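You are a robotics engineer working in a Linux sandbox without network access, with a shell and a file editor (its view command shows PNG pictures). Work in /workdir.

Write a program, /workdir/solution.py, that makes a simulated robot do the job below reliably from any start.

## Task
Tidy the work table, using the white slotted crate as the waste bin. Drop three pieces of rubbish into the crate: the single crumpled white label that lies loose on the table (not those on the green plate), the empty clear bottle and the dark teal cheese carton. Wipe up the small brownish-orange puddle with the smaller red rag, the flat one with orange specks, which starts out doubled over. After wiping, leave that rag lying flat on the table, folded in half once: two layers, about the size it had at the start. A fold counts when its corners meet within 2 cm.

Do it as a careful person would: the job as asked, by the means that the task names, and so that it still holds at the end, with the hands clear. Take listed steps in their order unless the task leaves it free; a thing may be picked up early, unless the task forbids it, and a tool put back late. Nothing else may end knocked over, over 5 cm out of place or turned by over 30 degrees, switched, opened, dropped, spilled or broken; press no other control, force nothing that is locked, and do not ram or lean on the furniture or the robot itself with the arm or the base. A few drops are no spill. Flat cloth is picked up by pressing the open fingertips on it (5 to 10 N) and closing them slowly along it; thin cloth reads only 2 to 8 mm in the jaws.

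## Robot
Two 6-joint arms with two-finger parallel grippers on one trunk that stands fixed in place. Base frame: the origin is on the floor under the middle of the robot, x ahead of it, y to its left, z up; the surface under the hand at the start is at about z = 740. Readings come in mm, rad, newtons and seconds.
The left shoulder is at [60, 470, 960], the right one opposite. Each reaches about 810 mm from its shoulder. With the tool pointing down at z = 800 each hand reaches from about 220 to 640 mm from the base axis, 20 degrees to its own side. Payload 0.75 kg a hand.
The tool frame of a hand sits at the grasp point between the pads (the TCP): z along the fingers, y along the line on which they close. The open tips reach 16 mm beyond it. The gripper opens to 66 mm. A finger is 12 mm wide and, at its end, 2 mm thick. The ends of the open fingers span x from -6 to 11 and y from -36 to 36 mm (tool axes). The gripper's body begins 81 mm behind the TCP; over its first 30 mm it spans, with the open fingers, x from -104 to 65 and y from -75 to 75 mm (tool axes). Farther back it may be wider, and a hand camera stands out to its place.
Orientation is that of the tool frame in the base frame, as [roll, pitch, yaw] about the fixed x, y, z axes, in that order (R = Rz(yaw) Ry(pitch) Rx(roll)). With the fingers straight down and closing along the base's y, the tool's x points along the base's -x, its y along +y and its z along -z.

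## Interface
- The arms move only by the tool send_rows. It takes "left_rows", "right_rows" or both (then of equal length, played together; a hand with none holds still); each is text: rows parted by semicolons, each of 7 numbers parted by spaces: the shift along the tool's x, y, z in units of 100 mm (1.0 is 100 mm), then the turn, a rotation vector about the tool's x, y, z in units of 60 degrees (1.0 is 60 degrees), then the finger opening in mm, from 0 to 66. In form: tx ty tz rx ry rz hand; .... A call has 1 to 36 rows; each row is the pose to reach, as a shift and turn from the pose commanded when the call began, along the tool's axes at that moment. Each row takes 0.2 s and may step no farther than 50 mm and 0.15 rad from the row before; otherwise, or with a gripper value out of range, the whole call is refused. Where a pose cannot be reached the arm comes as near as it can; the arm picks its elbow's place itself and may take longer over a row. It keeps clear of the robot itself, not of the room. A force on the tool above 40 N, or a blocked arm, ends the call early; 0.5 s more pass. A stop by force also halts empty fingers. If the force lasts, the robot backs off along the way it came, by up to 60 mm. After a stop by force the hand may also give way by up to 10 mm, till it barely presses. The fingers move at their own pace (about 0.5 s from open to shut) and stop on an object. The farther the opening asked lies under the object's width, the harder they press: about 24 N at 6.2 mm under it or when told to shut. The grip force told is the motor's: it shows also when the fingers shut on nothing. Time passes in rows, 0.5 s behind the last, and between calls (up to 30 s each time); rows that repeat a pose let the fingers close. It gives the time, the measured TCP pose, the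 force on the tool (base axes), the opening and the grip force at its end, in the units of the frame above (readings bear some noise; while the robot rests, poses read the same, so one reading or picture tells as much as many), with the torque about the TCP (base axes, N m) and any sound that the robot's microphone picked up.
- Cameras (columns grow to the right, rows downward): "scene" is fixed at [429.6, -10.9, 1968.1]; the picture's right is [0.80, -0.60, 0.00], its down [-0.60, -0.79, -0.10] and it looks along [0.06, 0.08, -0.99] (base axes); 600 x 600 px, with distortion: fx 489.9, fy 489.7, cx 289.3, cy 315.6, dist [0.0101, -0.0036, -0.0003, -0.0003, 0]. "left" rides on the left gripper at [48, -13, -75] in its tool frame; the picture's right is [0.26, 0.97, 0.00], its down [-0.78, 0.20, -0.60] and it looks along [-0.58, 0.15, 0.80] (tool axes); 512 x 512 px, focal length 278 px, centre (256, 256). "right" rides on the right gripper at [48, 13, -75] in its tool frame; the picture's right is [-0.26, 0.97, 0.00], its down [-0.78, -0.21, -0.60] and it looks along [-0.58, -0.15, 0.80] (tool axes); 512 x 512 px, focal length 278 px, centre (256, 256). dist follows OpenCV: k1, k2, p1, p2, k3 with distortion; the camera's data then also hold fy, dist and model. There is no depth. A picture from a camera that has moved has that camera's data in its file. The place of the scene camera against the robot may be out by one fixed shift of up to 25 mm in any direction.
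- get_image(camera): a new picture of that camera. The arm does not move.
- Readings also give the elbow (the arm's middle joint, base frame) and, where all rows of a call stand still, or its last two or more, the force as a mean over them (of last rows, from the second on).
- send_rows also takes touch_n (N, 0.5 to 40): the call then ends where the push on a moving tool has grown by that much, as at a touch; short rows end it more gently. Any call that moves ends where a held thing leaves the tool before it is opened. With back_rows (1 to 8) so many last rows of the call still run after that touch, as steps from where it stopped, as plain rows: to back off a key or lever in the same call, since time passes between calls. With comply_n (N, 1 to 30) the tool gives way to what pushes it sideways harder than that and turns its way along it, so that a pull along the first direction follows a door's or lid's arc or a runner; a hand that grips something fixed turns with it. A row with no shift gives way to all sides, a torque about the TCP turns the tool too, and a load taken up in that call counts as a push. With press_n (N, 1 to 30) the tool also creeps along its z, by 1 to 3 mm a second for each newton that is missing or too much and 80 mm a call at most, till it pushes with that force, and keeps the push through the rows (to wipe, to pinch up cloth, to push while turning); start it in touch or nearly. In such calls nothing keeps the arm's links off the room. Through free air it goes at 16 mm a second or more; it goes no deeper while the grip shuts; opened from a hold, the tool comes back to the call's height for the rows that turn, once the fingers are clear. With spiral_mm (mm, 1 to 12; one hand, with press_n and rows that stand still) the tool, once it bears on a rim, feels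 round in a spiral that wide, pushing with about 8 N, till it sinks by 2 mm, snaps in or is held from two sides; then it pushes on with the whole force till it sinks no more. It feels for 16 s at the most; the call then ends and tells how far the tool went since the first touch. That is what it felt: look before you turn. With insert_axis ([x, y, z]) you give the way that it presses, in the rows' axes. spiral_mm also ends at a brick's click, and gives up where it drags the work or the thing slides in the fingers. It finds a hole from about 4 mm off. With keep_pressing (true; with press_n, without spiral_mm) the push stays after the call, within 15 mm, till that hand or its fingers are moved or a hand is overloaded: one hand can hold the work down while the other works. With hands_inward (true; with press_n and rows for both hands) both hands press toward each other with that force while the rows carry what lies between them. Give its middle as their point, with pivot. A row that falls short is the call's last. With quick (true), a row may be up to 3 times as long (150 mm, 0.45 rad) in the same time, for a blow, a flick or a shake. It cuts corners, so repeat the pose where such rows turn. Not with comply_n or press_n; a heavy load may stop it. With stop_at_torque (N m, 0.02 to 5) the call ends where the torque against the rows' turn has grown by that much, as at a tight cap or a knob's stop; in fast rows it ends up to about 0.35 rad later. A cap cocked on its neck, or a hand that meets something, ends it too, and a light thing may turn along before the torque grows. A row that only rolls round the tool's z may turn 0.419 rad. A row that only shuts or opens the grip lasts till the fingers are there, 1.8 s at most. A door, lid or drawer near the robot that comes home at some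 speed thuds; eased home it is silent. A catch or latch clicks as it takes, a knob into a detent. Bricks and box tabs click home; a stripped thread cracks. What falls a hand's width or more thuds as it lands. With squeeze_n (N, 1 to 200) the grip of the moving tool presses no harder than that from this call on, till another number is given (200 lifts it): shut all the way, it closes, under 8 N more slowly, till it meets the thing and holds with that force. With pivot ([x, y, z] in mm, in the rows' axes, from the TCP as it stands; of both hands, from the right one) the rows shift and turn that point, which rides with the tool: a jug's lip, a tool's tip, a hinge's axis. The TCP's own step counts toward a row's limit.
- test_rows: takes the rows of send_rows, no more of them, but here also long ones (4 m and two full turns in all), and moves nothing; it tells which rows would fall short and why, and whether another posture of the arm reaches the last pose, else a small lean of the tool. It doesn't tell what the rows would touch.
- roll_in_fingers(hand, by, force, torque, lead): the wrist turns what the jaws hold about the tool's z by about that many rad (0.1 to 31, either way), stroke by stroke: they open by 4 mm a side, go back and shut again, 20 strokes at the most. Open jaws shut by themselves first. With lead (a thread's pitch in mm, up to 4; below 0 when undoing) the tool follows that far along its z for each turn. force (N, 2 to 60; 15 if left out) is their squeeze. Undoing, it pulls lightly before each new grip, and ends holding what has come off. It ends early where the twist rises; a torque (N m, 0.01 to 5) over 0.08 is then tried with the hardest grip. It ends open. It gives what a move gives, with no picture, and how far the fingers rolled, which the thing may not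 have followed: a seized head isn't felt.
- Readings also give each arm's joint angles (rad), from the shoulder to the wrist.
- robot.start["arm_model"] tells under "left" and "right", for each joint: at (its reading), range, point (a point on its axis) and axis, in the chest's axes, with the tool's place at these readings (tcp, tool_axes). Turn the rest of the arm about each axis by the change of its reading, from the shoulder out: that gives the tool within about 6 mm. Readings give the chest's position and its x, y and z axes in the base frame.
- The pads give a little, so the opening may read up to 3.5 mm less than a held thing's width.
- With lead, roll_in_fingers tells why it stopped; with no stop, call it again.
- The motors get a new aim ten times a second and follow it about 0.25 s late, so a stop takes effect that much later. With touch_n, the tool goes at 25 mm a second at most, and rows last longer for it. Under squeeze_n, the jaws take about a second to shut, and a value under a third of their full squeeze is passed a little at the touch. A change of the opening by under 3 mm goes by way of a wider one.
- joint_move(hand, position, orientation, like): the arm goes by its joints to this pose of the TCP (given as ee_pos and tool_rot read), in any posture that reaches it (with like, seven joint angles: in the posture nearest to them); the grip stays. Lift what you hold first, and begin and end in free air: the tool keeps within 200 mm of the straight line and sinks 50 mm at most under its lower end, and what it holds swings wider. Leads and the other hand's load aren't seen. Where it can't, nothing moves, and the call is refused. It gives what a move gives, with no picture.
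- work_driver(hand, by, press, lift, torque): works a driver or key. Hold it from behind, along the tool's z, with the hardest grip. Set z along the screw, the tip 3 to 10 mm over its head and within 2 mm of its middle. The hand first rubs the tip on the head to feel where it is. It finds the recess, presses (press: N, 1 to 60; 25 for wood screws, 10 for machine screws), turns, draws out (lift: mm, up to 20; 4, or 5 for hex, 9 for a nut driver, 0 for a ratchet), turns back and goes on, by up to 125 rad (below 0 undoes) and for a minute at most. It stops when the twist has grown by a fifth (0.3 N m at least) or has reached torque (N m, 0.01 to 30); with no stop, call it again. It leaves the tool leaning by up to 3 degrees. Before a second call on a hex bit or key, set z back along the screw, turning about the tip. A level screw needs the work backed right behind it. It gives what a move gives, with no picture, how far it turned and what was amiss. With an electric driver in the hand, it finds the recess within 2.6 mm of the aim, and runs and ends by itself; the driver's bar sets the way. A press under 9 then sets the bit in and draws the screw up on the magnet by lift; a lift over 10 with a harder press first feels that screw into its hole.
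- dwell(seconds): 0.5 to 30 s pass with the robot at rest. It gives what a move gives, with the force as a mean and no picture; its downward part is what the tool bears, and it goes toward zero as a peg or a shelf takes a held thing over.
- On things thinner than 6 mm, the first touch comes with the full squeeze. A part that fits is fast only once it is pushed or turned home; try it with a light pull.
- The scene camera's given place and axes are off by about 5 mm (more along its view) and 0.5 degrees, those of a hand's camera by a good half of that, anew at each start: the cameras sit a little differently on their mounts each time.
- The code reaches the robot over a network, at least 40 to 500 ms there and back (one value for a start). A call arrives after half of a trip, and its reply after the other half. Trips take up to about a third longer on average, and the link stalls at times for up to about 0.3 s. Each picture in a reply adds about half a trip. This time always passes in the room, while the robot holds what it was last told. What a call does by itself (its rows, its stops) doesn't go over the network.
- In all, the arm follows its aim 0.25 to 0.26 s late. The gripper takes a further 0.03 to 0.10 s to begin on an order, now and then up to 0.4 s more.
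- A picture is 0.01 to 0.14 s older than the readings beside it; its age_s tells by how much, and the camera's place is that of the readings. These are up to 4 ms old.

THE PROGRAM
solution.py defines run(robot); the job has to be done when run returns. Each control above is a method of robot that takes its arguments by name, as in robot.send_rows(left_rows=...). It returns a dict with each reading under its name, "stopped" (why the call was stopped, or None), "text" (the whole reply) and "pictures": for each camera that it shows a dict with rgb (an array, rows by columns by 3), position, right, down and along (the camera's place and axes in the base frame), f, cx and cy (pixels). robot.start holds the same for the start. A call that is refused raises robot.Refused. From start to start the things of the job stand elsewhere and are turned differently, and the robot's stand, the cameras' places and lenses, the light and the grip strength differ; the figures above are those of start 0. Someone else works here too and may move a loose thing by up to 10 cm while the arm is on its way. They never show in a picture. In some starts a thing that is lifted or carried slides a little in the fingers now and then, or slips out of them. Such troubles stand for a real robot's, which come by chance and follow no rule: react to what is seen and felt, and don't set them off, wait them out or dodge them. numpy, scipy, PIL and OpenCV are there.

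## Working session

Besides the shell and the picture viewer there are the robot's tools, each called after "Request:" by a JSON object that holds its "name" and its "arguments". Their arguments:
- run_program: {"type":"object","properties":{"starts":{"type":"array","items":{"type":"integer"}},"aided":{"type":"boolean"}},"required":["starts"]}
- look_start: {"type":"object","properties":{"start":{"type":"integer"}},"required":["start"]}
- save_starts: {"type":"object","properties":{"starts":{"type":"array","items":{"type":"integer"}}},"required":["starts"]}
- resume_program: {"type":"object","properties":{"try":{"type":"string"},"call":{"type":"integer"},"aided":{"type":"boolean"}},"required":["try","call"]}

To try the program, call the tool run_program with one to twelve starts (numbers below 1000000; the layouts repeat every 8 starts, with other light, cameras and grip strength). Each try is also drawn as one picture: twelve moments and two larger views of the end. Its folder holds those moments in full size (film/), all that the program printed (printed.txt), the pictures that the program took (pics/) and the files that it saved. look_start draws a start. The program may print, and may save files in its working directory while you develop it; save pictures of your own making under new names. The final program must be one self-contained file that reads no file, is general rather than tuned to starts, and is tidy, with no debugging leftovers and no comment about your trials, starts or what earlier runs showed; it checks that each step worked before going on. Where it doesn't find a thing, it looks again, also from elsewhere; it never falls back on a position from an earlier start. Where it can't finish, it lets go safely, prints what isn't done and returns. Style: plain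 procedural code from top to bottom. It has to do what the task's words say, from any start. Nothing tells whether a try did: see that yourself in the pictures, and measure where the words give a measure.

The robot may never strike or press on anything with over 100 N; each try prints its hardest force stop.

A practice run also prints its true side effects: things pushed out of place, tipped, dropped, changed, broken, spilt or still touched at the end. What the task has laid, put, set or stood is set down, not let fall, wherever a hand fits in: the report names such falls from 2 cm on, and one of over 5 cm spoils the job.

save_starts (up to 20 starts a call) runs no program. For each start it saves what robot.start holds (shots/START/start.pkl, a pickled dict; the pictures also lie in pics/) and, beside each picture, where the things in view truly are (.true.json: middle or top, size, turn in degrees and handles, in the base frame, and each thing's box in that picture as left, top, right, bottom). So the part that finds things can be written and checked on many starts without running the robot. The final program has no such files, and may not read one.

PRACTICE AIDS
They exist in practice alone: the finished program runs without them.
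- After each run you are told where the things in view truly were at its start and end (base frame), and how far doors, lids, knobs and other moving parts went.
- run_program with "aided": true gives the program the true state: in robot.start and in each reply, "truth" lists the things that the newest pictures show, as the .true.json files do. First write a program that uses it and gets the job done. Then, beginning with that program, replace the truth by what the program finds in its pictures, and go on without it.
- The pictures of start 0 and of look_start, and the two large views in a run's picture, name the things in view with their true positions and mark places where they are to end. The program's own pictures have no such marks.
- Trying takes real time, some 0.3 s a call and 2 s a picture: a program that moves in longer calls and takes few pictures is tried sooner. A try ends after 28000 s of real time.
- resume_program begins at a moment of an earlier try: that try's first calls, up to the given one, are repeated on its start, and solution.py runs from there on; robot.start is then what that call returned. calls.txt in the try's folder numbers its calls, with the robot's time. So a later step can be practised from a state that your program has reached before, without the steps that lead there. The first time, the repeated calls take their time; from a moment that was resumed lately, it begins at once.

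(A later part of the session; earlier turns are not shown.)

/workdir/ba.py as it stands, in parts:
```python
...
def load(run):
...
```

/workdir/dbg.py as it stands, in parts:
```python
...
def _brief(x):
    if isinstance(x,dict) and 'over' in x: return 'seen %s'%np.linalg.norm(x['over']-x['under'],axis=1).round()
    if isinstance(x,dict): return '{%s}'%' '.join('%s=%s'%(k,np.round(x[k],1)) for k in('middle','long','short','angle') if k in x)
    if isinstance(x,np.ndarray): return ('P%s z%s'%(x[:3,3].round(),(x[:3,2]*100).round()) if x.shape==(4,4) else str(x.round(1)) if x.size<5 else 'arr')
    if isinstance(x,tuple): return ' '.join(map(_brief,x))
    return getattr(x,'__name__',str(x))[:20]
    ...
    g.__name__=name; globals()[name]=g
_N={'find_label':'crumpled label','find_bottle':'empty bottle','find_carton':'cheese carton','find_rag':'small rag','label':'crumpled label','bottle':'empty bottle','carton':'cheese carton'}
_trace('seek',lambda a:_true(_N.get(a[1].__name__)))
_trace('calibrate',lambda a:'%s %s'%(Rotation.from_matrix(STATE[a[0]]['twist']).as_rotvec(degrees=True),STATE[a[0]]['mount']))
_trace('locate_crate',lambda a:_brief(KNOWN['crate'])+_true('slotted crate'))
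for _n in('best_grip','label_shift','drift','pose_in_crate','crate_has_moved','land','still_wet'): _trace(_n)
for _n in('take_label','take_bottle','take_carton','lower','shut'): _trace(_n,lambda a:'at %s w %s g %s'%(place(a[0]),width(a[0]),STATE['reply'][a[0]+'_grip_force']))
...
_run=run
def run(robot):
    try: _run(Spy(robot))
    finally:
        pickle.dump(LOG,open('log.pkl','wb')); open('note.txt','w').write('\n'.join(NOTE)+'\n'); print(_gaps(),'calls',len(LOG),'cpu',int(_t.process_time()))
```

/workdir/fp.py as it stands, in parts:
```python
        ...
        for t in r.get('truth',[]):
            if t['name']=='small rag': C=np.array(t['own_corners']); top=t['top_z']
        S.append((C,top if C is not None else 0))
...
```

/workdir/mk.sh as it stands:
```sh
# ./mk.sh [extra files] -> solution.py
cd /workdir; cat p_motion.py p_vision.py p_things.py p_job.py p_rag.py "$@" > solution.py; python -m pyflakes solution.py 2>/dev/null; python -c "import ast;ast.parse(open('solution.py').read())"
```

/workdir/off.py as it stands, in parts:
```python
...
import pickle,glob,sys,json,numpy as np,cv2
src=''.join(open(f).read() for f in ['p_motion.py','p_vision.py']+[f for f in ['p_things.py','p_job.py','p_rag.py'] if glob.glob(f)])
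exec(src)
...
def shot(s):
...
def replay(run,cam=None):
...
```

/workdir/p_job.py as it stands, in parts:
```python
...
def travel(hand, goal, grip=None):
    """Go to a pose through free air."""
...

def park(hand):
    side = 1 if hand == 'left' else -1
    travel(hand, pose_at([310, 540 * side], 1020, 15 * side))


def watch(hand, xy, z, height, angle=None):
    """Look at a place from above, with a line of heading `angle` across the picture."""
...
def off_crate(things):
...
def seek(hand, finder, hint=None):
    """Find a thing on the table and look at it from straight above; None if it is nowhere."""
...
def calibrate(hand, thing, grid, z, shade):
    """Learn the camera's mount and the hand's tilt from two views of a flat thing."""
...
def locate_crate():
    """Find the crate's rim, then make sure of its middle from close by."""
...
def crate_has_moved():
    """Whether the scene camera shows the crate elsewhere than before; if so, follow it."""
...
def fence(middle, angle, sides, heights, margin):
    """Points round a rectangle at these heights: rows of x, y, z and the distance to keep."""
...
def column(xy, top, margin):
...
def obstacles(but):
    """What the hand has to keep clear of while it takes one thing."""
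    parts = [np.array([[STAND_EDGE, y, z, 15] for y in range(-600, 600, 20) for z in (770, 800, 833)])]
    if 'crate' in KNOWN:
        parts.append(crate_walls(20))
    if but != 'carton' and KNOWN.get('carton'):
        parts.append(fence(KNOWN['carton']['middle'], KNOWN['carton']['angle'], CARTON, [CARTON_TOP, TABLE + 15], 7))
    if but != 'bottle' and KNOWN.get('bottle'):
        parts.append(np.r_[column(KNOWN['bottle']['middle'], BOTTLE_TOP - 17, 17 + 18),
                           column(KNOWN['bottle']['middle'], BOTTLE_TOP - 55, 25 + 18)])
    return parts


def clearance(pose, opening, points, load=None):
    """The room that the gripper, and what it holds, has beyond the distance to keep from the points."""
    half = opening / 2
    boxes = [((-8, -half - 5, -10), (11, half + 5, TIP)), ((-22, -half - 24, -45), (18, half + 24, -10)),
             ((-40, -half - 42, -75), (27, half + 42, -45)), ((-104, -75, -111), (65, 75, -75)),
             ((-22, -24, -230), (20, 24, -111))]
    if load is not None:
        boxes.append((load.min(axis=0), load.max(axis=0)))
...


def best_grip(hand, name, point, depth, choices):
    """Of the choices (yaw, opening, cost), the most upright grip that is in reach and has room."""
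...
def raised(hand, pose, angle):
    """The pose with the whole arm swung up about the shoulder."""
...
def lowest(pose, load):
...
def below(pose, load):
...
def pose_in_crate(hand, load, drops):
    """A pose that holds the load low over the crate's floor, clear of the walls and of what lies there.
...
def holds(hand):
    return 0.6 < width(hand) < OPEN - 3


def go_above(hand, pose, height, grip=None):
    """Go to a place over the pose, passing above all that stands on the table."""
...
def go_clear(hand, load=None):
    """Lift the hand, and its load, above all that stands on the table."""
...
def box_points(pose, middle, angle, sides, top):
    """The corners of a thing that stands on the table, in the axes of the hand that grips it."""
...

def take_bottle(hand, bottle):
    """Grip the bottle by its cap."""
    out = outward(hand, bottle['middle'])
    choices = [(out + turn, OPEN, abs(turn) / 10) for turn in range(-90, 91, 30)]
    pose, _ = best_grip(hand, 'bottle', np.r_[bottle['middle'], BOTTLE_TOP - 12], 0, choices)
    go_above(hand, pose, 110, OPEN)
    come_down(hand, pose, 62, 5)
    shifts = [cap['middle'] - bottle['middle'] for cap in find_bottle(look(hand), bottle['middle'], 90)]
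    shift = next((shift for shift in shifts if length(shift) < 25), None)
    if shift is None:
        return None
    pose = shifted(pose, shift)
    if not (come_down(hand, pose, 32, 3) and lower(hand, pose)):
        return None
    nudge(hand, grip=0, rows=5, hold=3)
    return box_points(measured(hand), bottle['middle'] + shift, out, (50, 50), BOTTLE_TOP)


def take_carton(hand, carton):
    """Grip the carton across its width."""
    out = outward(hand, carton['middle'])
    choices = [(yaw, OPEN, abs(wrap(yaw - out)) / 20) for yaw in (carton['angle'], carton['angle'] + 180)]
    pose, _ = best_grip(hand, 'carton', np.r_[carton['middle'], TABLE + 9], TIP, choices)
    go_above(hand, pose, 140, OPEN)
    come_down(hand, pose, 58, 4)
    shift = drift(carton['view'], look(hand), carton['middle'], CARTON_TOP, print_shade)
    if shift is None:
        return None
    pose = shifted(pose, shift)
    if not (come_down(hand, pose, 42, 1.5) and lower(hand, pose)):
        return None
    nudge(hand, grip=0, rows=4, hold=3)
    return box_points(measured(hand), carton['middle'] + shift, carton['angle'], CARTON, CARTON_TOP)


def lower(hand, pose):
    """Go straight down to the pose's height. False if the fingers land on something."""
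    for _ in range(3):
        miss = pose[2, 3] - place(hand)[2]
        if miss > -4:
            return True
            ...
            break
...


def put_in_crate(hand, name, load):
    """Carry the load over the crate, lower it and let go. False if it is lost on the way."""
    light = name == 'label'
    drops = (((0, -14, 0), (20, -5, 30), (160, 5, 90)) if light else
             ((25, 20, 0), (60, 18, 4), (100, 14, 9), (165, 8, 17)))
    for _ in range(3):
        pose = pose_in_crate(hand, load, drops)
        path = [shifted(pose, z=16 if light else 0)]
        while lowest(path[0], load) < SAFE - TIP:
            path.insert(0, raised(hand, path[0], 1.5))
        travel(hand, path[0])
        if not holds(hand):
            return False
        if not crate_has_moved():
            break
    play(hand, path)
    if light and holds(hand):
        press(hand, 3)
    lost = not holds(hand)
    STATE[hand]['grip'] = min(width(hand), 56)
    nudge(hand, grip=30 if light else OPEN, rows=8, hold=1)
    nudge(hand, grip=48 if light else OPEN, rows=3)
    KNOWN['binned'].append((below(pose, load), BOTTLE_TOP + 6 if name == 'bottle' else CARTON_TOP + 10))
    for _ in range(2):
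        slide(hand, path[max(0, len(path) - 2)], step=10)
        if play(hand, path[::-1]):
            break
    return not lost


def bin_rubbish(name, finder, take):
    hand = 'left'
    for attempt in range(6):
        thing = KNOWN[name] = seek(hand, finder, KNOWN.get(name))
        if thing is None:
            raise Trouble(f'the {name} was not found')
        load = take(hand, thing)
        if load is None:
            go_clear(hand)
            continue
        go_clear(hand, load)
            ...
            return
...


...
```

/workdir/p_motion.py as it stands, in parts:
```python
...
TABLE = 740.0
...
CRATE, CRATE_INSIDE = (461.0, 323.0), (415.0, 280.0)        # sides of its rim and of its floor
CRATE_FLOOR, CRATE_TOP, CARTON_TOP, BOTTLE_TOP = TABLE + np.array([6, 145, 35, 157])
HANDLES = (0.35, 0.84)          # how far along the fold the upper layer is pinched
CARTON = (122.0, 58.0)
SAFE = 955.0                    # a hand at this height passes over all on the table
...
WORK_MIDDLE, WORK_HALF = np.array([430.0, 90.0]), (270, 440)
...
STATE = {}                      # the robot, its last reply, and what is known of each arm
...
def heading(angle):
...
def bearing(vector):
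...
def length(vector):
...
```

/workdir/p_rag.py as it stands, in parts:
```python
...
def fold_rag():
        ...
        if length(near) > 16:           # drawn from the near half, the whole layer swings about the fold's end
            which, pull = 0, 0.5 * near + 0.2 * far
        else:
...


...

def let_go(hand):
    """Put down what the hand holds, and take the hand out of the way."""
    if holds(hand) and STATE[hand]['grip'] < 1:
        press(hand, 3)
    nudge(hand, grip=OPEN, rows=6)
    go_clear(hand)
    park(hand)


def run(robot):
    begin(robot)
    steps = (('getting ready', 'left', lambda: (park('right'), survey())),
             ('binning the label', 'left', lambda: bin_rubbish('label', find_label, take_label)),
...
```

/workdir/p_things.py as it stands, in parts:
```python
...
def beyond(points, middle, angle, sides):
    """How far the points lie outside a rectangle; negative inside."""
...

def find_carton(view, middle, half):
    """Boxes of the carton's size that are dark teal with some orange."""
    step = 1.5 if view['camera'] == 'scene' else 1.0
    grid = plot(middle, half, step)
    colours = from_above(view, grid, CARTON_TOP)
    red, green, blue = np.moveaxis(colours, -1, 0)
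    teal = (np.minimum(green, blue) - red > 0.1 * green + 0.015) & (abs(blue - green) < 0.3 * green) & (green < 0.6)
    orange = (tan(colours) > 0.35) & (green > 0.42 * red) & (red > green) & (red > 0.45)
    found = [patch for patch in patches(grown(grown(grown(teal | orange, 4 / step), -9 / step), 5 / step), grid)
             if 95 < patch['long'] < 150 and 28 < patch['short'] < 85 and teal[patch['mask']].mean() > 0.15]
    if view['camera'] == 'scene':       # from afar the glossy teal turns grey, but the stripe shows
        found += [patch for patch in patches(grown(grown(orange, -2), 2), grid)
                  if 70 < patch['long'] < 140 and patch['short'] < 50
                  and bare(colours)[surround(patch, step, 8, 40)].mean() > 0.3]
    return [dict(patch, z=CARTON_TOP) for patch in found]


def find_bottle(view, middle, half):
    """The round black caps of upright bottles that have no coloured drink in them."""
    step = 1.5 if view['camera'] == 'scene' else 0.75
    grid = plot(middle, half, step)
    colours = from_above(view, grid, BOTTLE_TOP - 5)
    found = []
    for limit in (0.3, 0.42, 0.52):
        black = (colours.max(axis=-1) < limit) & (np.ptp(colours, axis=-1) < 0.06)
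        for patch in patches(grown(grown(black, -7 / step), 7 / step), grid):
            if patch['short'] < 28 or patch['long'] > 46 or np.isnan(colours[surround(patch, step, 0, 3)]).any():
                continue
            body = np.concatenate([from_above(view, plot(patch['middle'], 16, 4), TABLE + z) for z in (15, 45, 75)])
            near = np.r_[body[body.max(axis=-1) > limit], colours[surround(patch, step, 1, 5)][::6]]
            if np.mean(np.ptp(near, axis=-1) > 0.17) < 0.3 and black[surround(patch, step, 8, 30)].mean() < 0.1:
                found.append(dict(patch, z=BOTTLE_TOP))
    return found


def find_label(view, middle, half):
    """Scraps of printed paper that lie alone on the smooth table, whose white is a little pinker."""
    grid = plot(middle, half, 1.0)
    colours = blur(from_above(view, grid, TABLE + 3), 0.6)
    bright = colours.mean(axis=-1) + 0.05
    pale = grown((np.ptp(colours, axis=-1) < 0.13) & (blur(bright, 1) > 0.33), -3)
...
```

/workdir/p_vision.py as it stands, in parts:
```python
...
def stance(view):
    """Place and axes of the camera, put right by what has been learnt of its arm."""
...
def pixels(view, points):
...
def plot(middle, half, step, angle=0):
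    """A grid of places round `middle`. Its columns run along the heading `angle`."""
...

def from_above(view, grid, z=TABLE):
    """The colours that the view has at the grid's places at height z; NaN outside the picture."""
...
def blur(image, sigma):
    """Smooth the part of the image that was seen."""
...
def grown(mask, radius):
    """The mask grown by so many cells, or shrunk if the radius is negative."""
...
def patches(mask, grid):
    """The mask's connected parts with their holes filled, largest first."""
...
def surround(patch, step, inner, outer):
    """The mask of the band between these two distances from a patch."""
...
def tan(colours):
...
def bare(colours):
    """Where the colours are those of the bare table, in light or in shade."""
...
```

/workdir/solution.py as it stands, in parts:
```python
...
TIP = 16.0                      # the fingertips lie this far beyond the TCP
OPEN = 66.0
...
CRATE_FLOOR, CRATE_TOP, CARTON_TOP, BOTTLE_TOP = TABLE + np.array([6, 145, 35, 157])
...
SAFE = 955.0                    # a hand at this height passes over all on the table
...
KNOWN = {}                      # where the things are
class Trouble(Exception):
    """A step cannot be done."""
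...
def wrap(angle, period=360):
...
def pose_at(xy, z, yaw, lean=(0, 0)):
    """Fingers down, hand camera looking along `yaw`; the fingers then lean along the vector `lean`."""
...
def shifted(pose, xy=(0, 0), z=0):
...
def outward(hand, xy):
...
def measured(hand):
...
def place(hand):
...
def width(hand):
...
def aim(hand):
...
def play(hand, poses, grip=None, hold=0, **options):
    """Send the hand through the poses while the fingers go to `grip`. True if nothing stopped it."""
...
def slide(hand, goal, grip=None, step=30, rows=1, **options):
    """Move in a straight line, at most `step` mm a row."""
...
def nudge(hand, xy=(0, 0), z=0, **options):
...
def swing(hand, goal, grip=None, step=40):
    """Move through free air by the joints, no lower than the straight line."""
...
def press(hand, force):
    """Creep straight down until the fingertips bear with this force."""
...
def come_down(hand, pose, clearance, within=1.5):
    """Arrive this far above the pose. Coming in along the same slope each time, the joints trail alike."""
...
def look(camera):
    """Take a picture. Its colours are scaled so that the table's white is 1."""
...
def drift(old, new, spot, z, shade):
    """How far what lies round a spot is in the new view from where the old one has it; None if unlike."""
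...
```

View /workdir/v/a.png

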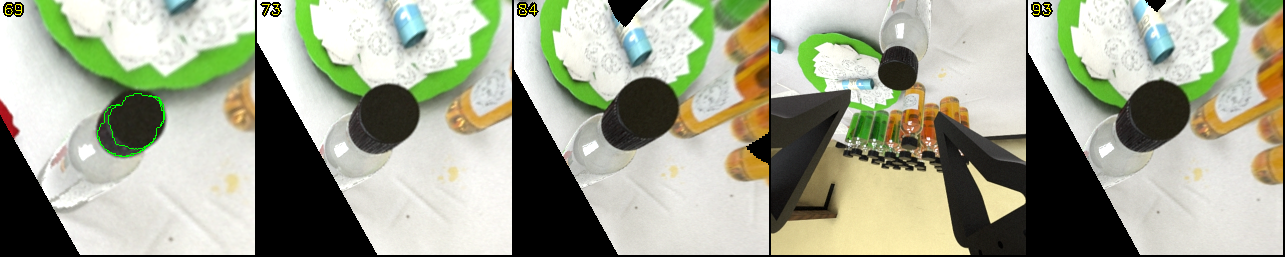

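View /workdir/runs/022_start7/film.png

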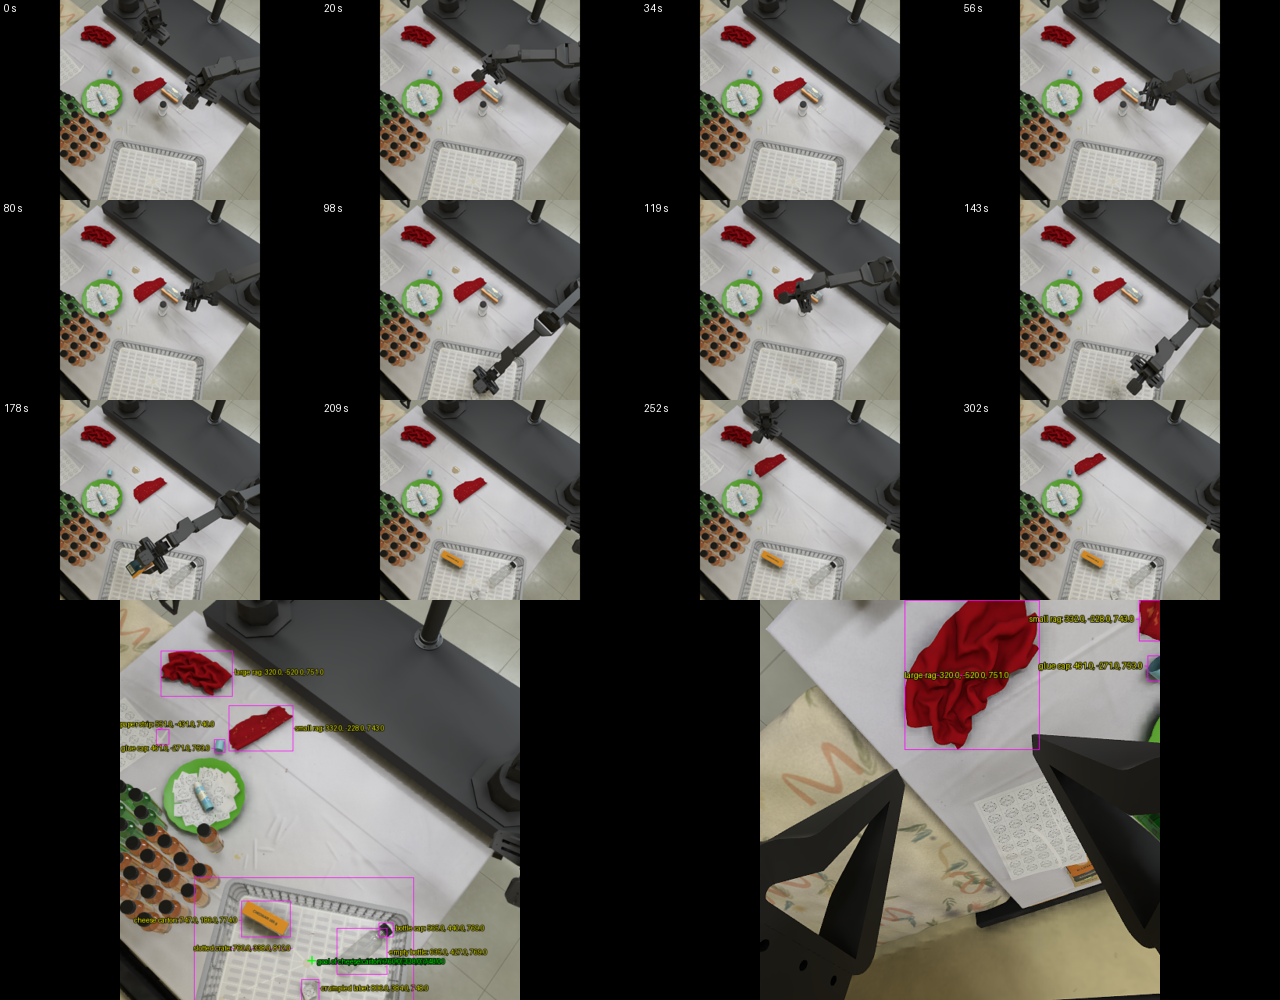

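```bash
cd /workdir
python - <<'E'
s=open('p_things.py').read()
a=s.index('def find_carton'); b=s.index('def find_label')
s=s[:a]+'''def find_carton(view, middle, half):
    """Teal and orange boxes of the carton's size, on whichever face they lie; the best fit first."""
    step = 1.5 if view['camera'] == 'scene' else 1.0
    grid = plot(middle, half, step)
    found = []
    for rank, (long, short, height) in enumerate(CARTON_FACES):
        colours = from_above(view, grid, TABLE + height)
        red, green, blue = np.moveaxis(colours, -1, 0)
        teal = (np.minimum(green, blue) - red > 0.1 * green + 0.015) & (abs(blue - green) < 0.3 * green) & (green < 0.6)
        orange = (tan(colours) > 0.35) & (green > 0.42 * red) & (red > green) & (red > 0.45)
        for patch in patches(grown(grown(grown(teal | orange, 4 / step), -9 / step), 5 / step), grid):
            misfit = abs(patch['long'] / long - 1) + abs(patch['short'] / short - 1)
            alone = bare(colours)[surround(patch, step, 8, 40)].mean() > 0.35
            if 0.6 < patch['long'] / long < 1.3 and misfit < 0.9 and (alone or teal[patch['mask']].mean() > 0.15):
                found.append(dict(patch, z=TABLE + height, sides=(long, short), misfit=misfit + 0.08 * rank))
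    return sorted(found, key=lambda patch: patch['misfit'])


def black_patches(view, grid, z, radius):
    """Black things at height z that stand alone and are wider than twice the radius, in any light."""
    step = length(grid[0, 1] - grid[0, 0])
    colours = from_above(view, grid, z)
    for limit in (0.3, 0.42, 0.52):
        black = (colours.max(axis=-1) < limit) & (np.ptp(colours, axis=-1) < 0.06)
        for patch in patches(grown(grown(black, -radius / step), radius / step), grid):
            if patch['long'] < 75 and np.isfinite(colours[surround(patch, step, 0, 2)]).all():
                if black[surround(patch, step, 8, 30)].mean() < 0.1:
                    yield patch


def upright_caps(view, middle, half):
    """The caps of standing bottles. A slanting view adds a cap's side, on the near side of its top."""
    grid = plot(middle, half, 1.5 if view['camera'] == 'scene' else 0.75)
    for patch in black_patches(view, grid, BOTTLE_TOP, 7):
        sight = np.r_[patch['middle'], BOTTLE_TOP] - stance(view)[0]
        away, beside = heading(bearing(sight)), heading(bearing(sight) + 90)
        along, across = patch['outline'] @ away, patch['outline'] @ beside
        size = np.ptp(across)
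        if 26 < size < 42 and -7 < np.ptp(along) - size < 7 + 22 * length(sight[:2]) / abs(sight[2]):
            top = (along.max() - size / 2) * away + (across.min() + size / 2) * beside
            yield dict(patch, middle=top, z=BOTTLE_TOP, lying=False)


def lying_caps(view, middle, half):
    """The caps of bottles that lie on the table, with the heading from the cap to the body."""
    for patch in black_patches(view, plot(middle, half, 1.5 if view['camera'] == 'scene' else 0.75), BOTTLE_AXIS, 5):
        if 26 < patch['long'] < 42 and 13 < patch['short'] < 32:
            grid = plot(patch['middle'], 160, 1.5)
            shade = from_above(view, grid, BOTTLE_AXIS).mean(axis=-1)
            detail = np.nan_to_num(abs(blur(shade, 0.7) - blur(shade, 3))).clip(0, 0.03)
            angles = patch['angle'] + np.r_[60:121:3, 240:301:3]
            body = [detail[beyond(grid, patch['middle'] + 80 * heading(angle), angle, (120, 50)) < 0].mean()
                    for angle in angles]
            if max(body) > 0.008:
                yield dict(patch, angle=angles[np.argmax(body)], z=BOTTLE_AXIS, lying=True)


def find_bottle(view, middle, half):
    """Bottles that have no coloured drink in them, by their black caps."""
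    found = []
    for cap in (*upright_caps(view, middle, half), *lying_caps(view, middle, half)):
        if cap['lying']:
            body = from_above(view, plot(cap['middle'] + 80 * heading(cap['angle']), (60, 20), 4, cap['angle']), cap['z'])
        else:
            body = np.concatenate([from_above(view, plot(cap['middle'], 20, 3), TABLE + z) for z in (15, 50, 85, 110)])
        body = body[(body.max(axis=-1) > 0.45) | (np.ptp(body, axis=-1) > 0.1)]
        if len(body) > 30 and np.mean(np.ptp(body, axis=-1) > 0.17) < 0.3:
            found.append(cap)
    return found


'''+s[b:]
open('p_things.py','w').write(s)
s=open('p_motion.py').read()
s=s.replace("CRATE_FLOOR, CRATE_TOP, CARTON_TOP, BOTTLE_TOP = TABLE + np.array([6, 145, 35, 157])","CRATE_FLOOR, CRATE_TOP = TABLE + 6, TABLE + 145\nBOTTLE_TOP, BOTTLE_AXIS = TABLE + 157, TABLE + 24           # standing and lying")
s=s.replace("CARTON = (122.0, 58.0)","CARTON_FACES = ((122, 58, 35), (122, 35, 58), (58, 35, 122))    # sides of the top face, and its height")
s=s.replace("HANDLES = (0.35, 0.84) ","HANDLES = (0.42, 0.84) ")
open('p_motion.py','w').write(s)
E
cat > t5.py <<'E'
from off import *
from collections import Counter
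def judge(v,T,tagname,C):
    for f,n in ((find_bottle,'empty bottle'),(find_carton,'cheese carton')):
        if n not in T: continue
        c=np.array(T[n]['centre'],float)
        if c[0]>590: continue
        F=f(v,WORK_MIDDLE,WORK_HALF); top=np.r_[c[:2],BOTTLE_TOP if f is find_bottle else 775]; px=pixels(v,top)
        vis=np.isfinite(from_above(v,plot(c[:2],(25,25) if f is find_bottle else (30,62),5),top[2])).all()
        good=[p for p in F if length(p['middle']-c[:2])<40]; bad=[p for p in F if length(p['middle']-c[:2])>=40]
        k=(n[:6],'scene' if v['camera']=='scene' else 'hand')
        if vis: C[k+('hit' if good else 'miss',)]+=1
        if good and (good[0].get('lying') or good[0]['z'] not in (775,BOTTLE_TOP)): C[k+('wrongpose',)]+=1
        if bad: C[k+('false first' if F[0] is bad[0] else 'false later',)]+=1; B.append((tagname,n[:6],bad[0]['middle'].round(),bad[0]['z']))
        if vis and not good: M.append((tagname,n[:6]))
C=Counter(); B=[]; M=[]
for d in sorted(glob.glob('shots/*')):
    V,T=shot(d[6:])
    for c in V: judge(V[c],T,d[6:]+c[0],C)
for run in glob.glob('runs/022*'):
    for i,v,T in replay(run):
        if v['camera']!='right' and i<125: judge(v,T,run[-1]+':%d'%i,C)
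print(sorted(C.items())); print('miss',M); print('false',' '.join('%s %s %s %d;'%b for b in B)[:1800])
E
time python t5.py
```

```text
[(('cheese', 'hand', 'false first'), 16), (('cheese', 'hand', 'false later'), 29), (('cheese', 'hand', 'hit'), 49), (('cheese', 'hand', 'wrongpose'), 5), (('cheese', 'scene', 'false first'), 17), (('cheese', 'scene', 'false later'), 3), (('cheese', 'scene', 'hit'), 31), (('cheese', 'scene', 'miss'), 10), (('cheese', 'scene', 'wrongpose'), 7), (('empty ', 'hand', 'hit'), 41), (('empty ', 'hand', 'miss'), 7), (('empty ', 'scene', 'false later'), 9), (('empty ', 'scene', 'hit'), 36), (('empty ', 'scene', 'miss'), 1)]
miss [('0s', 'empty '), ('11s', 'cheese'), ('13s', 'cheese'), ('7s', 'cheese'), ('4:94', 'cheese'), ('5:52', 'empty '), ('5:73', 'empty '), ('5:84', 'empty '), ('5:93', 'empty '), ('5:106', 'empty '), ('5:115', 'empty '), ('5:124', 'empty '), ('7:3', 'cheese'), ('7:15', 'cheese'), ('7:19', 'cheese'), ('7:23', 'cheese'), ('7:42', 'cheese'), ('7:66', 'cheese')]
false 0s cheese [347.  56.] 862; 0r cheese [ 680. -121.] 798; 1s empty  [303.  79.] 764; 10s empty  [317.  76.] 764; 10s cheese [343.  85.] 862; 10r cheese [ 684. -104.] 775; 11s cheese [374. 104.] 798; 12r cheese [310. 175.] 862; 13s cheese [382. 107.] 798; 14s cheese [342. 110.] 862; 14r cheese [685. -52.] 798; 15s empty  [212. 107.] 897; 15s cheese [362.  96.] 862; 2l cheese [336. 246.] 862; 2r cheese [ 683. -119.] 775; 3s empty  [402. 269.] 764; 3r cheese [675. -95.] 798; 5s cheese [362. 103.] 798; 5r cheese [ 682. -144.] 798; 6r cheese [682. -50.] 798; 7s cheese [379. 108.] 798; 4:5 cheese [674. 162.] 798; 4:7 cheese [670. 167.] 798; 4:9 cheese [673.  52.] 798; 4:11 cheese [662. 129.] 775; 4:13 cheese [681. 162.] 798; 4:17 cheese [663. 172.] 862; 4:23 empty  [315. 183.]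 764; 4:27 cheese [660. 129.] 798; 4:43 empty  [315. 183.] 764; 4:59 cheese [660. 129.] 798; 5:3 empty  [214. 489.] 764; 5:3 cheese [362. 104.] 798; 5:9 cheese [661. -42.] 798; 5:13 cheese [362. 104.] 798; 5:17 cheese [364. 104.] 798; 5:21 cheese [362. 104.] 798; 5:25 cheese [649. -47.] 798; 5:42 cheese [681.  -0.] 798; 5:44 cheese [363. 104.] 798; 5:50 cheese [674. -55.] 798; 5:78 cheese [676. -54.] 798; 5:84 cheese [630.  23.] 862; 5:93 cheese [660. -48.] 798; 5:98 cheese [676. -53.] 798; 5:100 cheese [362. 104.] 798; 5:102 cheese [677. -56.] 798; 5:106 cheese [660. -50.] 798; 5:115 cheese [661. -49.] 798; 5:120 cheese [676. -53.] 798; 5:124 cheese [661. -49.] 798; 7:3 cheese [379. 108.] 798; 7:5 cheese [680. -24.] 775; 7:7 cheese [674. -12.] 775; 7:9 cheese [668. -15.] 775; 7:11 cheese [647.  -5.] 775; 7:13 cheese [548. -13.] 862; 7:15 cheese [379. 108.] 798; 7:19 cheese [379. 108.] 798; 7:23 cheese [379. 108.] 798; 7:25 cheese [664.  45.] 862; 7:42 cheese [379. 108.] 798; 7:66 cheese [379. 108.] 798; 7
real	7m17.385s
user	7m12.353s
sys	0m9.213s
```

```bash
cd /workdir && python - <<'E'
s=open('p_things.py').read()
a=s.index('def find_carton'); b=s.index('def black_patches')
s=s[:a]+'''def find_carton(view, middle, half):
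    """Teal and orange boxes of the carton's size, on whichever face they lie; the best fit first."""
    step, grid = search_grid(middle, half)
    found = []
    for long, short, height in CARTON_FACES:
        colours = from_above(view, grid, TABLE + height)
        red, green, blue = np.moveaxis(colours, -1, 0)
        teal = (np.minimum(green, blue) - red > 0.1 * green + 0.015) & (abs(blue - green) < 0.3 * green) & (green < 0.6)
        orange = (tan(colours) > 0.35) & (green > 0.42 * red) & (red > green) & (red > 0.45)
        table, flat = bare(colours), height < 40
        boxes = patches(grown(grown(grown(teal | orange, 4 / step), -9 / step), 5 / step), grid)
        if flat and view['camera'] == 'scene':      # from afar the glossy teal turns grey, but the stripe shows
            boxes += patches(grown(grown(orange, -2), 2), grid)
        for patch in (patch for patch in boxes if 0.55 < patch['long'] / long < 1.25 and patch['short'] < 85):
            misfit = abs(patch['long'] / long - 1) + abs(patch['short'] / short - 1)
            alone = table[surround(patch, step, 8, 40)].mean()
            if (flat and (misfit < 0.75 and teal[patch['mask']].mean() > 0.15 or view['camera'] == 'scene' and alone > 0.3)
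                    or misfit < 0.25 and alone > 0.55):
                found.append(dict(patch, z=TABLE + height, sides=(long, short), misfit=misfit + 0.1 * (not flat)))
    return sorted(found, key=lambda patch: patch['misfit'])


'''+s[b:]
s=s.replace("""    grid = plot(middle, half, 1.5 if view['camera'] == 'scene' else 0.75)
    for patch in black_patches(view, grid, BOTTLE_TOP, 7):""","""    for patch in black_patches(view, middle, half, BOTTLE_TOP, 7):""")
s=s.replace("black_patches(view, plot(middle, half, 1.5 if view['camera'] == 'scene' else 0.75), BOTTLE_AXIS, 5)","black_patches(view, middle, half, BOTTLE_AXIS, 5)")
s=s.replace("def black_patches(view, grid, z, radius):","def black_patches(view, middle, half, z, radius):").replace("    step = length(grid[0, 1] - grid[0, 0])\n    colours = from_above(view, grid, z)","    step, grid = search_grid(middle, half)\n    colours = from_above(view, grid, z)")
open('p_things.py','w').write(s)
s=open('p_vision.py').read()
s=s.replace('''def from_above(''','''def search_grid(middle, half):
    """The spacing and the grid for a search: coarse for the whole table, fine for a part of it."""
    step = 1.5 if np.max(half) > 300 else 0.75
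    return step, plot(middle, half, step)


def from_above(''')
s=s.replace("""    grid = plot(middle, half, 1.5 if view['camera'] == 'scene' else 0.75)
    colours = from_above(view, grid, TABLE + 3)""","""    _, grid = search_grid(middle, half)
    colours = from_above(view, grid, TABLE + 3)""")
s=s.replace("""    step = 1.5 if view['camera'] == 'scene' else 0.75
    grid = plot(middle, half, step)
""","""    step, grid = search_grid(middle, half)
""")
open('p_vision.py','w').write(s)
E
cat > t3.py <<'E'
from off import *
for i,v,T in replay('runs/022_start5','left'):
    if i in (52,69,73,84,93,106):
        B=np.array([521.,8])
        for p in black_patches(v,B,90,BOTTLE_TOP,7):
            s=np.r_[p['middle'],BOTTLE_TOP]-stance(v)[0]; a=heading(bearing(s)); b=heading(bearing(s)+90)
            print(i,'along %.0f across %.0f slant %.2f'%(np.ptp(p['outline']@a),np.ptp(p['outline']@b),length(s[:2])/abs(s[2])),end=' | ')
        for c in upright_caps(v,B,90):
            o=[]
            for z in (15,50,85,110):
                body=from_above(v,plot(c['middle'],20,3),TABLE+z); body=body[(body.max(axis=-1) > 0.45) | (np.ptp(body, axis=-1) > 0.1)]; o.append((len(body),round(float(np.mean(np.ptp(body,axis=-1)>.17)),2)))
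            print(c['middle'],o,end='')
        print()
    if i>106: break
E
python t3.py 2>&1 | cut -c1-330
```

```text
52 along 17 across 24 slant 0.82 | 
69 along 30 across 27 slant 0.59 | 69 along 39 across 27 slant 0.57 | 69 along 40 across 27 slant 0.57 | [524.4   3.3] [(190, 0.02), (195, 0.01), (161, 0.0), (117, 0.0)][524.8   2.9] [(190, 0.02), (195, 0.0), (159, 0.0), (115, 0.0)][525.2   2.6] [(191, 0.01), (194, 0.0), (156, 0.0), (114, 0.0)]
73 along 29 across 26 slant 0.61 | 73 along 28 across 27 slant 0.61 | [513.4   7.7] [(24, 0.0), (82, 0.01), (138, 0.01), (143, 0.01)]
```

```bash
cd /workdir && cat > mkcache.py <<'E'
# cache of (tag, view, truth, arm) for finder tests
from off import *
out=[]
keep=lambda T:{n:T[n] for n in ('empty bottle','cheese carton','crumpled label','slotted crate','small rag') if n in T}
def add(tag,v,T): v=dict(v); v.pop('whole',None); v['colours']=v['colours'].astype(np.float16); out.append((tag,v,keep(T),{k:np.copy(STATE[v['camera']][k]) for k in('twist','mount')} if v['camera']!='scene' else None))
for d in sorted(glob.glob('shots/*')):
    V,T=shot(d[6:])
    for c in V: add(d[6:]+c[0],V[c],T)
for run in sys.argv[1:]:
    for i,v,T in replay(run):
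        if v['camera']!='right' and i<100 and (v['camera']!='scene' or i<5): add(run.split('start')[1]+':%d'%i,v,T)
pickle.dump(out,open('cache.pkl','wb')); print(len(out))
E
python mkcache.py runs/022_start? ; cat >> off.py <<'E'
def cached():
    shot(0)
    for tg,v,T,arm in pickle.load(open('cache.pkl','rb')):
        if arm: STATE[v['camera']].update(arm)
        yield tg,dict(v,colours=np.float32(v['colours'])),T
E
python - <<'E'
from off import *
for tg,v,T in cached():
    if 'empty bottle' not in T or v['camera']=='scene': continue
    B=np.array(T['empty bottle']['centre'][:2])
    if B[0]>590 or length(v['tcp'][:2]-B)>60: continue
    c=from_above(v,plot(B,6,1),BOTTLE_TOP-3).reshape(-1,3); print(tg,(np.median(c,0)*100).round(),end='; ')
E
```

```text
119
4:21 [15. 16. 15.]; 4:53 [17. 18. 17.]; 4:59 [13. 13. 11.]; 5:19 [13. 12.  9.]; 5:50 [16. 15. 11.]; 5:69 [17. 16. 12.]; 5:73 [16. 16. 12.]; 5:78 [16. 15. 12.]; 5:84 [15. 14.  9.]; 5:89 [16. 15. 12.]; 5:93 [15. 14.  9.]; 5:98 [16. 16. 12.]; 6:19 [18. 17. 16.]; 6:50 [19. 19. 18.]; 6:56 [13. 13. 11.]; 7:21 [19. 19. 18.]; 7:51 [20. 20. 19.]; 7:57 [14. 14. 13.]; 
```

```bash
cd /workdir && sed -i 's/(np.ptp(colours, axis=-1) < 0.06)/(np.ptp(colours, axis=-1) < 0.09)/; s/(np.ptp(body, axis=-1) > 0.1)\]/(np.ptp(body, axis=-1) > 0.12)]/' p_things.py && cat > t5.py <<'E'
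from off import *
from collections import Counter
C=Counter(); B=[]; M=[]; W=[]
for tg,v,T in cached():
    for f,n in ((find_bottle,'empty bottle'),(find_carton,'cheese carton')):
        if n not in T or n[0] not in sys.argv[1]: continue
        c=np.array(T[n]['centre'],float)
        if c[0]>590: continue
        F=f(v,WORK_MIDDLE,WORK_HALF); top=BOTTLE_TOP if f is find_bottle else 775
        vis=np.isfinite(from_above(v,plot(c[:2],(25,25) if f is find_bottle else (30,62),5),top)).all()
        good=[p for p in F if length(p['middle']-c[:2])<60]; bad=[p for p in F if length(p['middle']-c[:2])>=60]
        k=n[:6]+(' scene' if v['camera']=='scene' else ' hand')
        if vis: C[k+(' hit' if good else ' miss')]+=1
        if good and good[0]['z']!=top: W.append(tg+n[0])
        if bad: B.append(('*' if F[0] is bad[0] else '')+'%s%s %s %d;'%(tg,n[0],bad[0]['middle'].round(),bad[0]['z']))
        if vis and not good: M.append(tg+n[0])
print(sorted(C.items())); print('miss',*M); print('wrong pose',*W); print('false',' '.join(B)[:1200])
E
time (python t5.py e > /tmp/e.txt & python t5.py c; wait; cat /tmp/e.txt)
```

```text
[('cheese hand hit', 49), ('cheese scene hit', 20)]
miss
wrong pose
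false 5:25c [649. -47.] 798; 5:42c [649. -45.] 798; 6:25c [652.  15.] 798; 7:11c [673.  -5.] 775;
[('empty  hand hit', 42), ('empty  scene hit', 19), ('empty  scene miss', 1)]
miss 0se
wrong pose
false 1se [302.  80.] 764; 10se [317.  75.] 764; 5:3e [214. 489.] 764; 5:42e [554. -61.] 764;
real	1m10.295s
user	1m46.905s
sys	0m4.821s
```

```bash
cd /workdir && python - <<'E'
s=open('p_job.py').read()
def rep(a,b):
    global s
    assert a in s,a
    s=s.replace(a,b)
a=s.index("    if but != 'carton' and"); b=s.index('def clearance')
s=s[:a]+'''    carton, bottle = (KNOWN.get(name) if name != but else None for name in ('carton', 'bottle'))
    if carton:
        parts.append(fence(carton['middle'], carton['angle'], carton['sides'], np.arange(carton['z'], TABLE, -20), 7))
    if bottle and bottle['lying']:
        parts.append(fence(*lying_body(bottle), [TABLE + 20, TABLE + 45], 7))
    elif bottle:
        parts.append(np.r_[column(bottle['middle'], BOTTLE_TOP - 17, 35), column(bottle['middle'], BOTTLE_TOP - 55, 43)])
    return parts


def lying_body(bottle):
    return bottle['middle'] + 70 * heading(bottle['angle']), bottle['angle'], (158, 50)


'''+s[b:]
rep("return 0.6 < width(hand) < OPEN - 3","return 0.15 < width(hand) < OPEN - 3")
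a=s.index('def take_bottle'); b=s.index('def lower(')
s=s[:a]+'''def take_bottle(hand, bottle):
    """Grip the bottle by its cap."""
    out = outward(hand, bottle['middle'])
    if bottle['lying']:
        point, hover = np.r_[bottle['middle'] + 2 * heading(bottle['angle']), BOTTLE_AXIS], 72
        choices = [(yaw, OPEN, abs(wrap(yaw - out)) / 20) for yaw in (bottle['angle'], bottle['angle'] + 180)]
    else:
        point, hover = np.r_[bottle['middle'], BOTTLE_TOP - 12], 62
        choices = [(out + turn, OPEN, abs(turn) / 10) for turn in range(-90, 91, 30)]
    pose, _ = best_grip(hand, 'bottle', point, 0, choices)
    go_above(hand, pose, 110, OPEN)
    come_down(hand, pose, hover, 5)
    caps = (lying_caps if bottle['lying'] else upright_caps)(look(hand), bottle['middle'], 90)
    shifts = [cap['middle'] - bottle['middle'] for cap in caps if length(cap['middle'] - bottle['middle']) < 25]
    if not shifts:
        return None
    shift = np.median(shifts, axis=0)
    pose = shifted(pose, shift)
    if not (come_down(hand, pose, hover - 30, 3) and lower(hand, pose)):
        return None
    nudge(hand, grip=0, rows=5, hold=3)
    gripped = shifted(measured(hand), -shift)
    if bottle['lying']:     # it may swing down in the fingers
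        return np.r_[box_points(gripped, *lying_body(bottle), TABLE + 48), [[0, 0, 150]]]
    return box_points(gripped, bottle['middle'], out, (50, 50), BOTTLE_TOP)


def take_carton(hand, carton):
    """Grip the carton across its width."""
    out, depth = outward(hand, carton['middle']), min(carton['z'] - TABLE - 9, 36)
    choices = [(yaw, OPEN, abs(wrap(yaw - out)) / 20) for yaw in (carton['angle'], carton['angle'] + 180)]
    pose, _ = best_grip(hand, 'carton', np.r_[carton['middle'], carton['z'] - depth], TIP, choices)
    go_above(hand, pose, 140, OPEN)
    come_down(hand, pose, depth + 32, 4)
    shift = drift(carton['view'], look(hand), carton['middle'], carton['z'], print_shade)
    if shift is None:
        return None
    pose = shifted(pose, shift)
    if not (come_down(hand, pose, depth + 16, 1.5) and lower(hand, pose)):
        return None
    nudge(hand, grip=0, rows=4, hold=3)
    return box_points(measured(hand), carton['middle'] + shift, carton['angle'], carton['sides'], carton['z'])


'''+s[b:]
a=s.index('def put_in_crate')
s=s[:a]+'''def put_in_crate(hand, name, load):
    """Carry the load over the crate, lower it and let go. False if it is lost on the way.

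    Crushed paper springs away when it falls, and may be too thin to feel: it is always laid on the floor.
    """
    paper = name == 'label'
    drops = (((0, -14, 0), (20, -5, 30), (160, 5, 90)) if paper else
             ((25, 20, 0), (60, 18, 4), (100, 14, 9), (165, 8, 17)))
    for tries_left in (2, 1, 0):
        if not (paper or holds(hand)):
            return False
        pose = pose_in_crate(hand, load, drops)
        path = [shifted(pose, z=16 if paper else 0)]
        while lowest(path[0], load) < SAFE - TIP:
            path.insert(0, raised(hand, path[0], 1.5))
        travel(hand, path[0])
        if tries_left and (crate_has_moved() or not (paper or holds(hand))):
            continue
        if play(hand, path) or not tries_left or place(hand)[2] < path[-1][2, 3] + 40:
            break
        slide(hand, path[0], step=20)
    arrived = holds(hand)
    if paper:
        press(hand, 3)
    STATE[hand]['grip'] = min(width(hand), 56)
    nudge(hand, grip=30 if paper else OPEN, rows=8, hold=1)
    nudge(hand, grip=48 if paper else OPEN, rows=3)
    KNOWN['binned'].append((below(pose, load), BOTTLE_TOP + 6 if name == 'bottle' else TABLE + 45))
    for _ in range(2):
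        slide(hand, path[max(0, len(path) - 2)], step=10)
        if play(hand, path[::-1]):
            break
    return arrived


def shows_in_crate(hand, finder):
    crate = KNOWN['crate']
    things = finder(watch(hand, crate['middle'], CRATE_FLOOR, 360), crate['middle'], 270)
    return len(things) > len(off_crate(things))


def bin_rubbish(name, finder, take):
    """Take one piece of rubbish to the crate; if it is missed or lost, look for it again."""
    hand, carried = 'left', False
    if 'crate' not in KNOWN:
        locate_crate()
    for _ in range(7):
        thing = KNOWN[name] = seek(hand, finder, KNOWN.get(name))
        if thing is None:
            if carried:
                return
            raise Trouble(f'the {name} was not found')
        load = take(hand, thing)
        if load is None or not holds(hand):
            nudge(hand, grip=max(STATE[hand]['grip'], 40), rows=8)
            go_clear(hand)
            continue
        go_clear(hand, load)
        carried = put_in_crate(hand, name, load)
        if shows_in_crate(hand, finder) or carried:
            KNOWN[name] = None
            return
    raise Trouble(f'the {name} could not be carried to the crate')


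def survey():
    """Set up the left hand's camera, and find the crate and the things round the label."""
    park('right')
    carton = seek('left', find_carton)
    if carton:
        grid = plot(carton['middle'], np.divide(carton['sides'], 2) + 10, 0.5, carton['angle'])
        calibrate('left', carton, grid, carton['z'], print_shade)
    KNOWN['carton'] = seek('left', find_carton, carton)
    locate_crate()
    KNOWN['bottle'] = seek('left', find_bottle)
'''
open('p_job.py','w').write(s)
s=open('p_rag.py').read()
rep("0.5 * near + 0.2 * far","(near + far) / 3")
rep("lambda: (park('right'), survey())","survey")
a=s.index('def let_go'); b=s.index('def run(')
s=s[:a]+'''def let_go(hand):
    """Put down what the hand holds, and take the hand out of the way."""
    if holds(hand) and STATE[hand]['grip'] < 1:
        press(hand, 3)
        nudge(hand, grip=OPEN, rows=10)
    go_clear(hand)
    swing(hand, rest_pose(hand), OPEN)


'''+s[b:]
open('p_rag.py','w').write(s)
s=open('p_job.py').read()
rep("""def park(hand):
    side = 1 if hand == 'left' else -1
    travel(hand, pose_at([310, 540 * side], 1020, 15 * side))
""","""def rest_pose(hand):
    side = 1 if hand == 'left' else -1
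    return pose_at([310, 540 * side], 1020, 15 * side)


def park(hand):
    travel(hand, rest_pose(hand))
""")
open('p_job.py','w').write(s)
s=open('dbg.py').read()
rep("'crate_has_moved',","'crate_has_moved','shows_in_crate',")
rep("for k in('middle','long','short','angle')","for k in('middle','long','short','angle','z')")
open('dbg.py','w').write(s)
E
cat > x.py <<'E'


# recovery experiment: the first carry of each thing ends with a drop on the table
_put=put_in_crate; DROPPED=set()
def put_in_crate(hand,name,load):
    if name not in DROPPED:
        DROPPED.add(name)
        if name=='label':
            p=place(hand); slide(hand,shifted(aim(hand),[0,8],800-p[2])); press(hand,3); nudge(hand,grip=40,rows=8); go_clear(hand); nudge(hand,grip=0,rows=3); return False
        travel(hand,shifted(pose_at([420,place(hand)[1]+60],place(hand)[2]-40,outward(hand,place(hand)[:2]),(14,0) if name=='bottle' else (0,28))))
        nudge(hand,grip=OPEN,rows=2,hold=5); nudge(hand,grip=0,rows=3); NOTE.append('dropped '+name); return False
    return _put(hand,name,load)
def wipe_puddle(): pass
def fold_rag(): pass
E
./mk.sh dbg.py; grep -n "CARTON_TOP\|CARTON[,)]" solution.py
```

```text
(no output)
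```

```bash
cd /workdir && python - <<'E'
s=open('p_job.py').read()
s=s.replace("""            if carried:
                return
""","").replace("    hand, carried = 'left', False\n","    hand = 'left'\n")
open('p_job.py','w').write(s)
E
./mk.sh dbg.py
```

```text
(no output)
```

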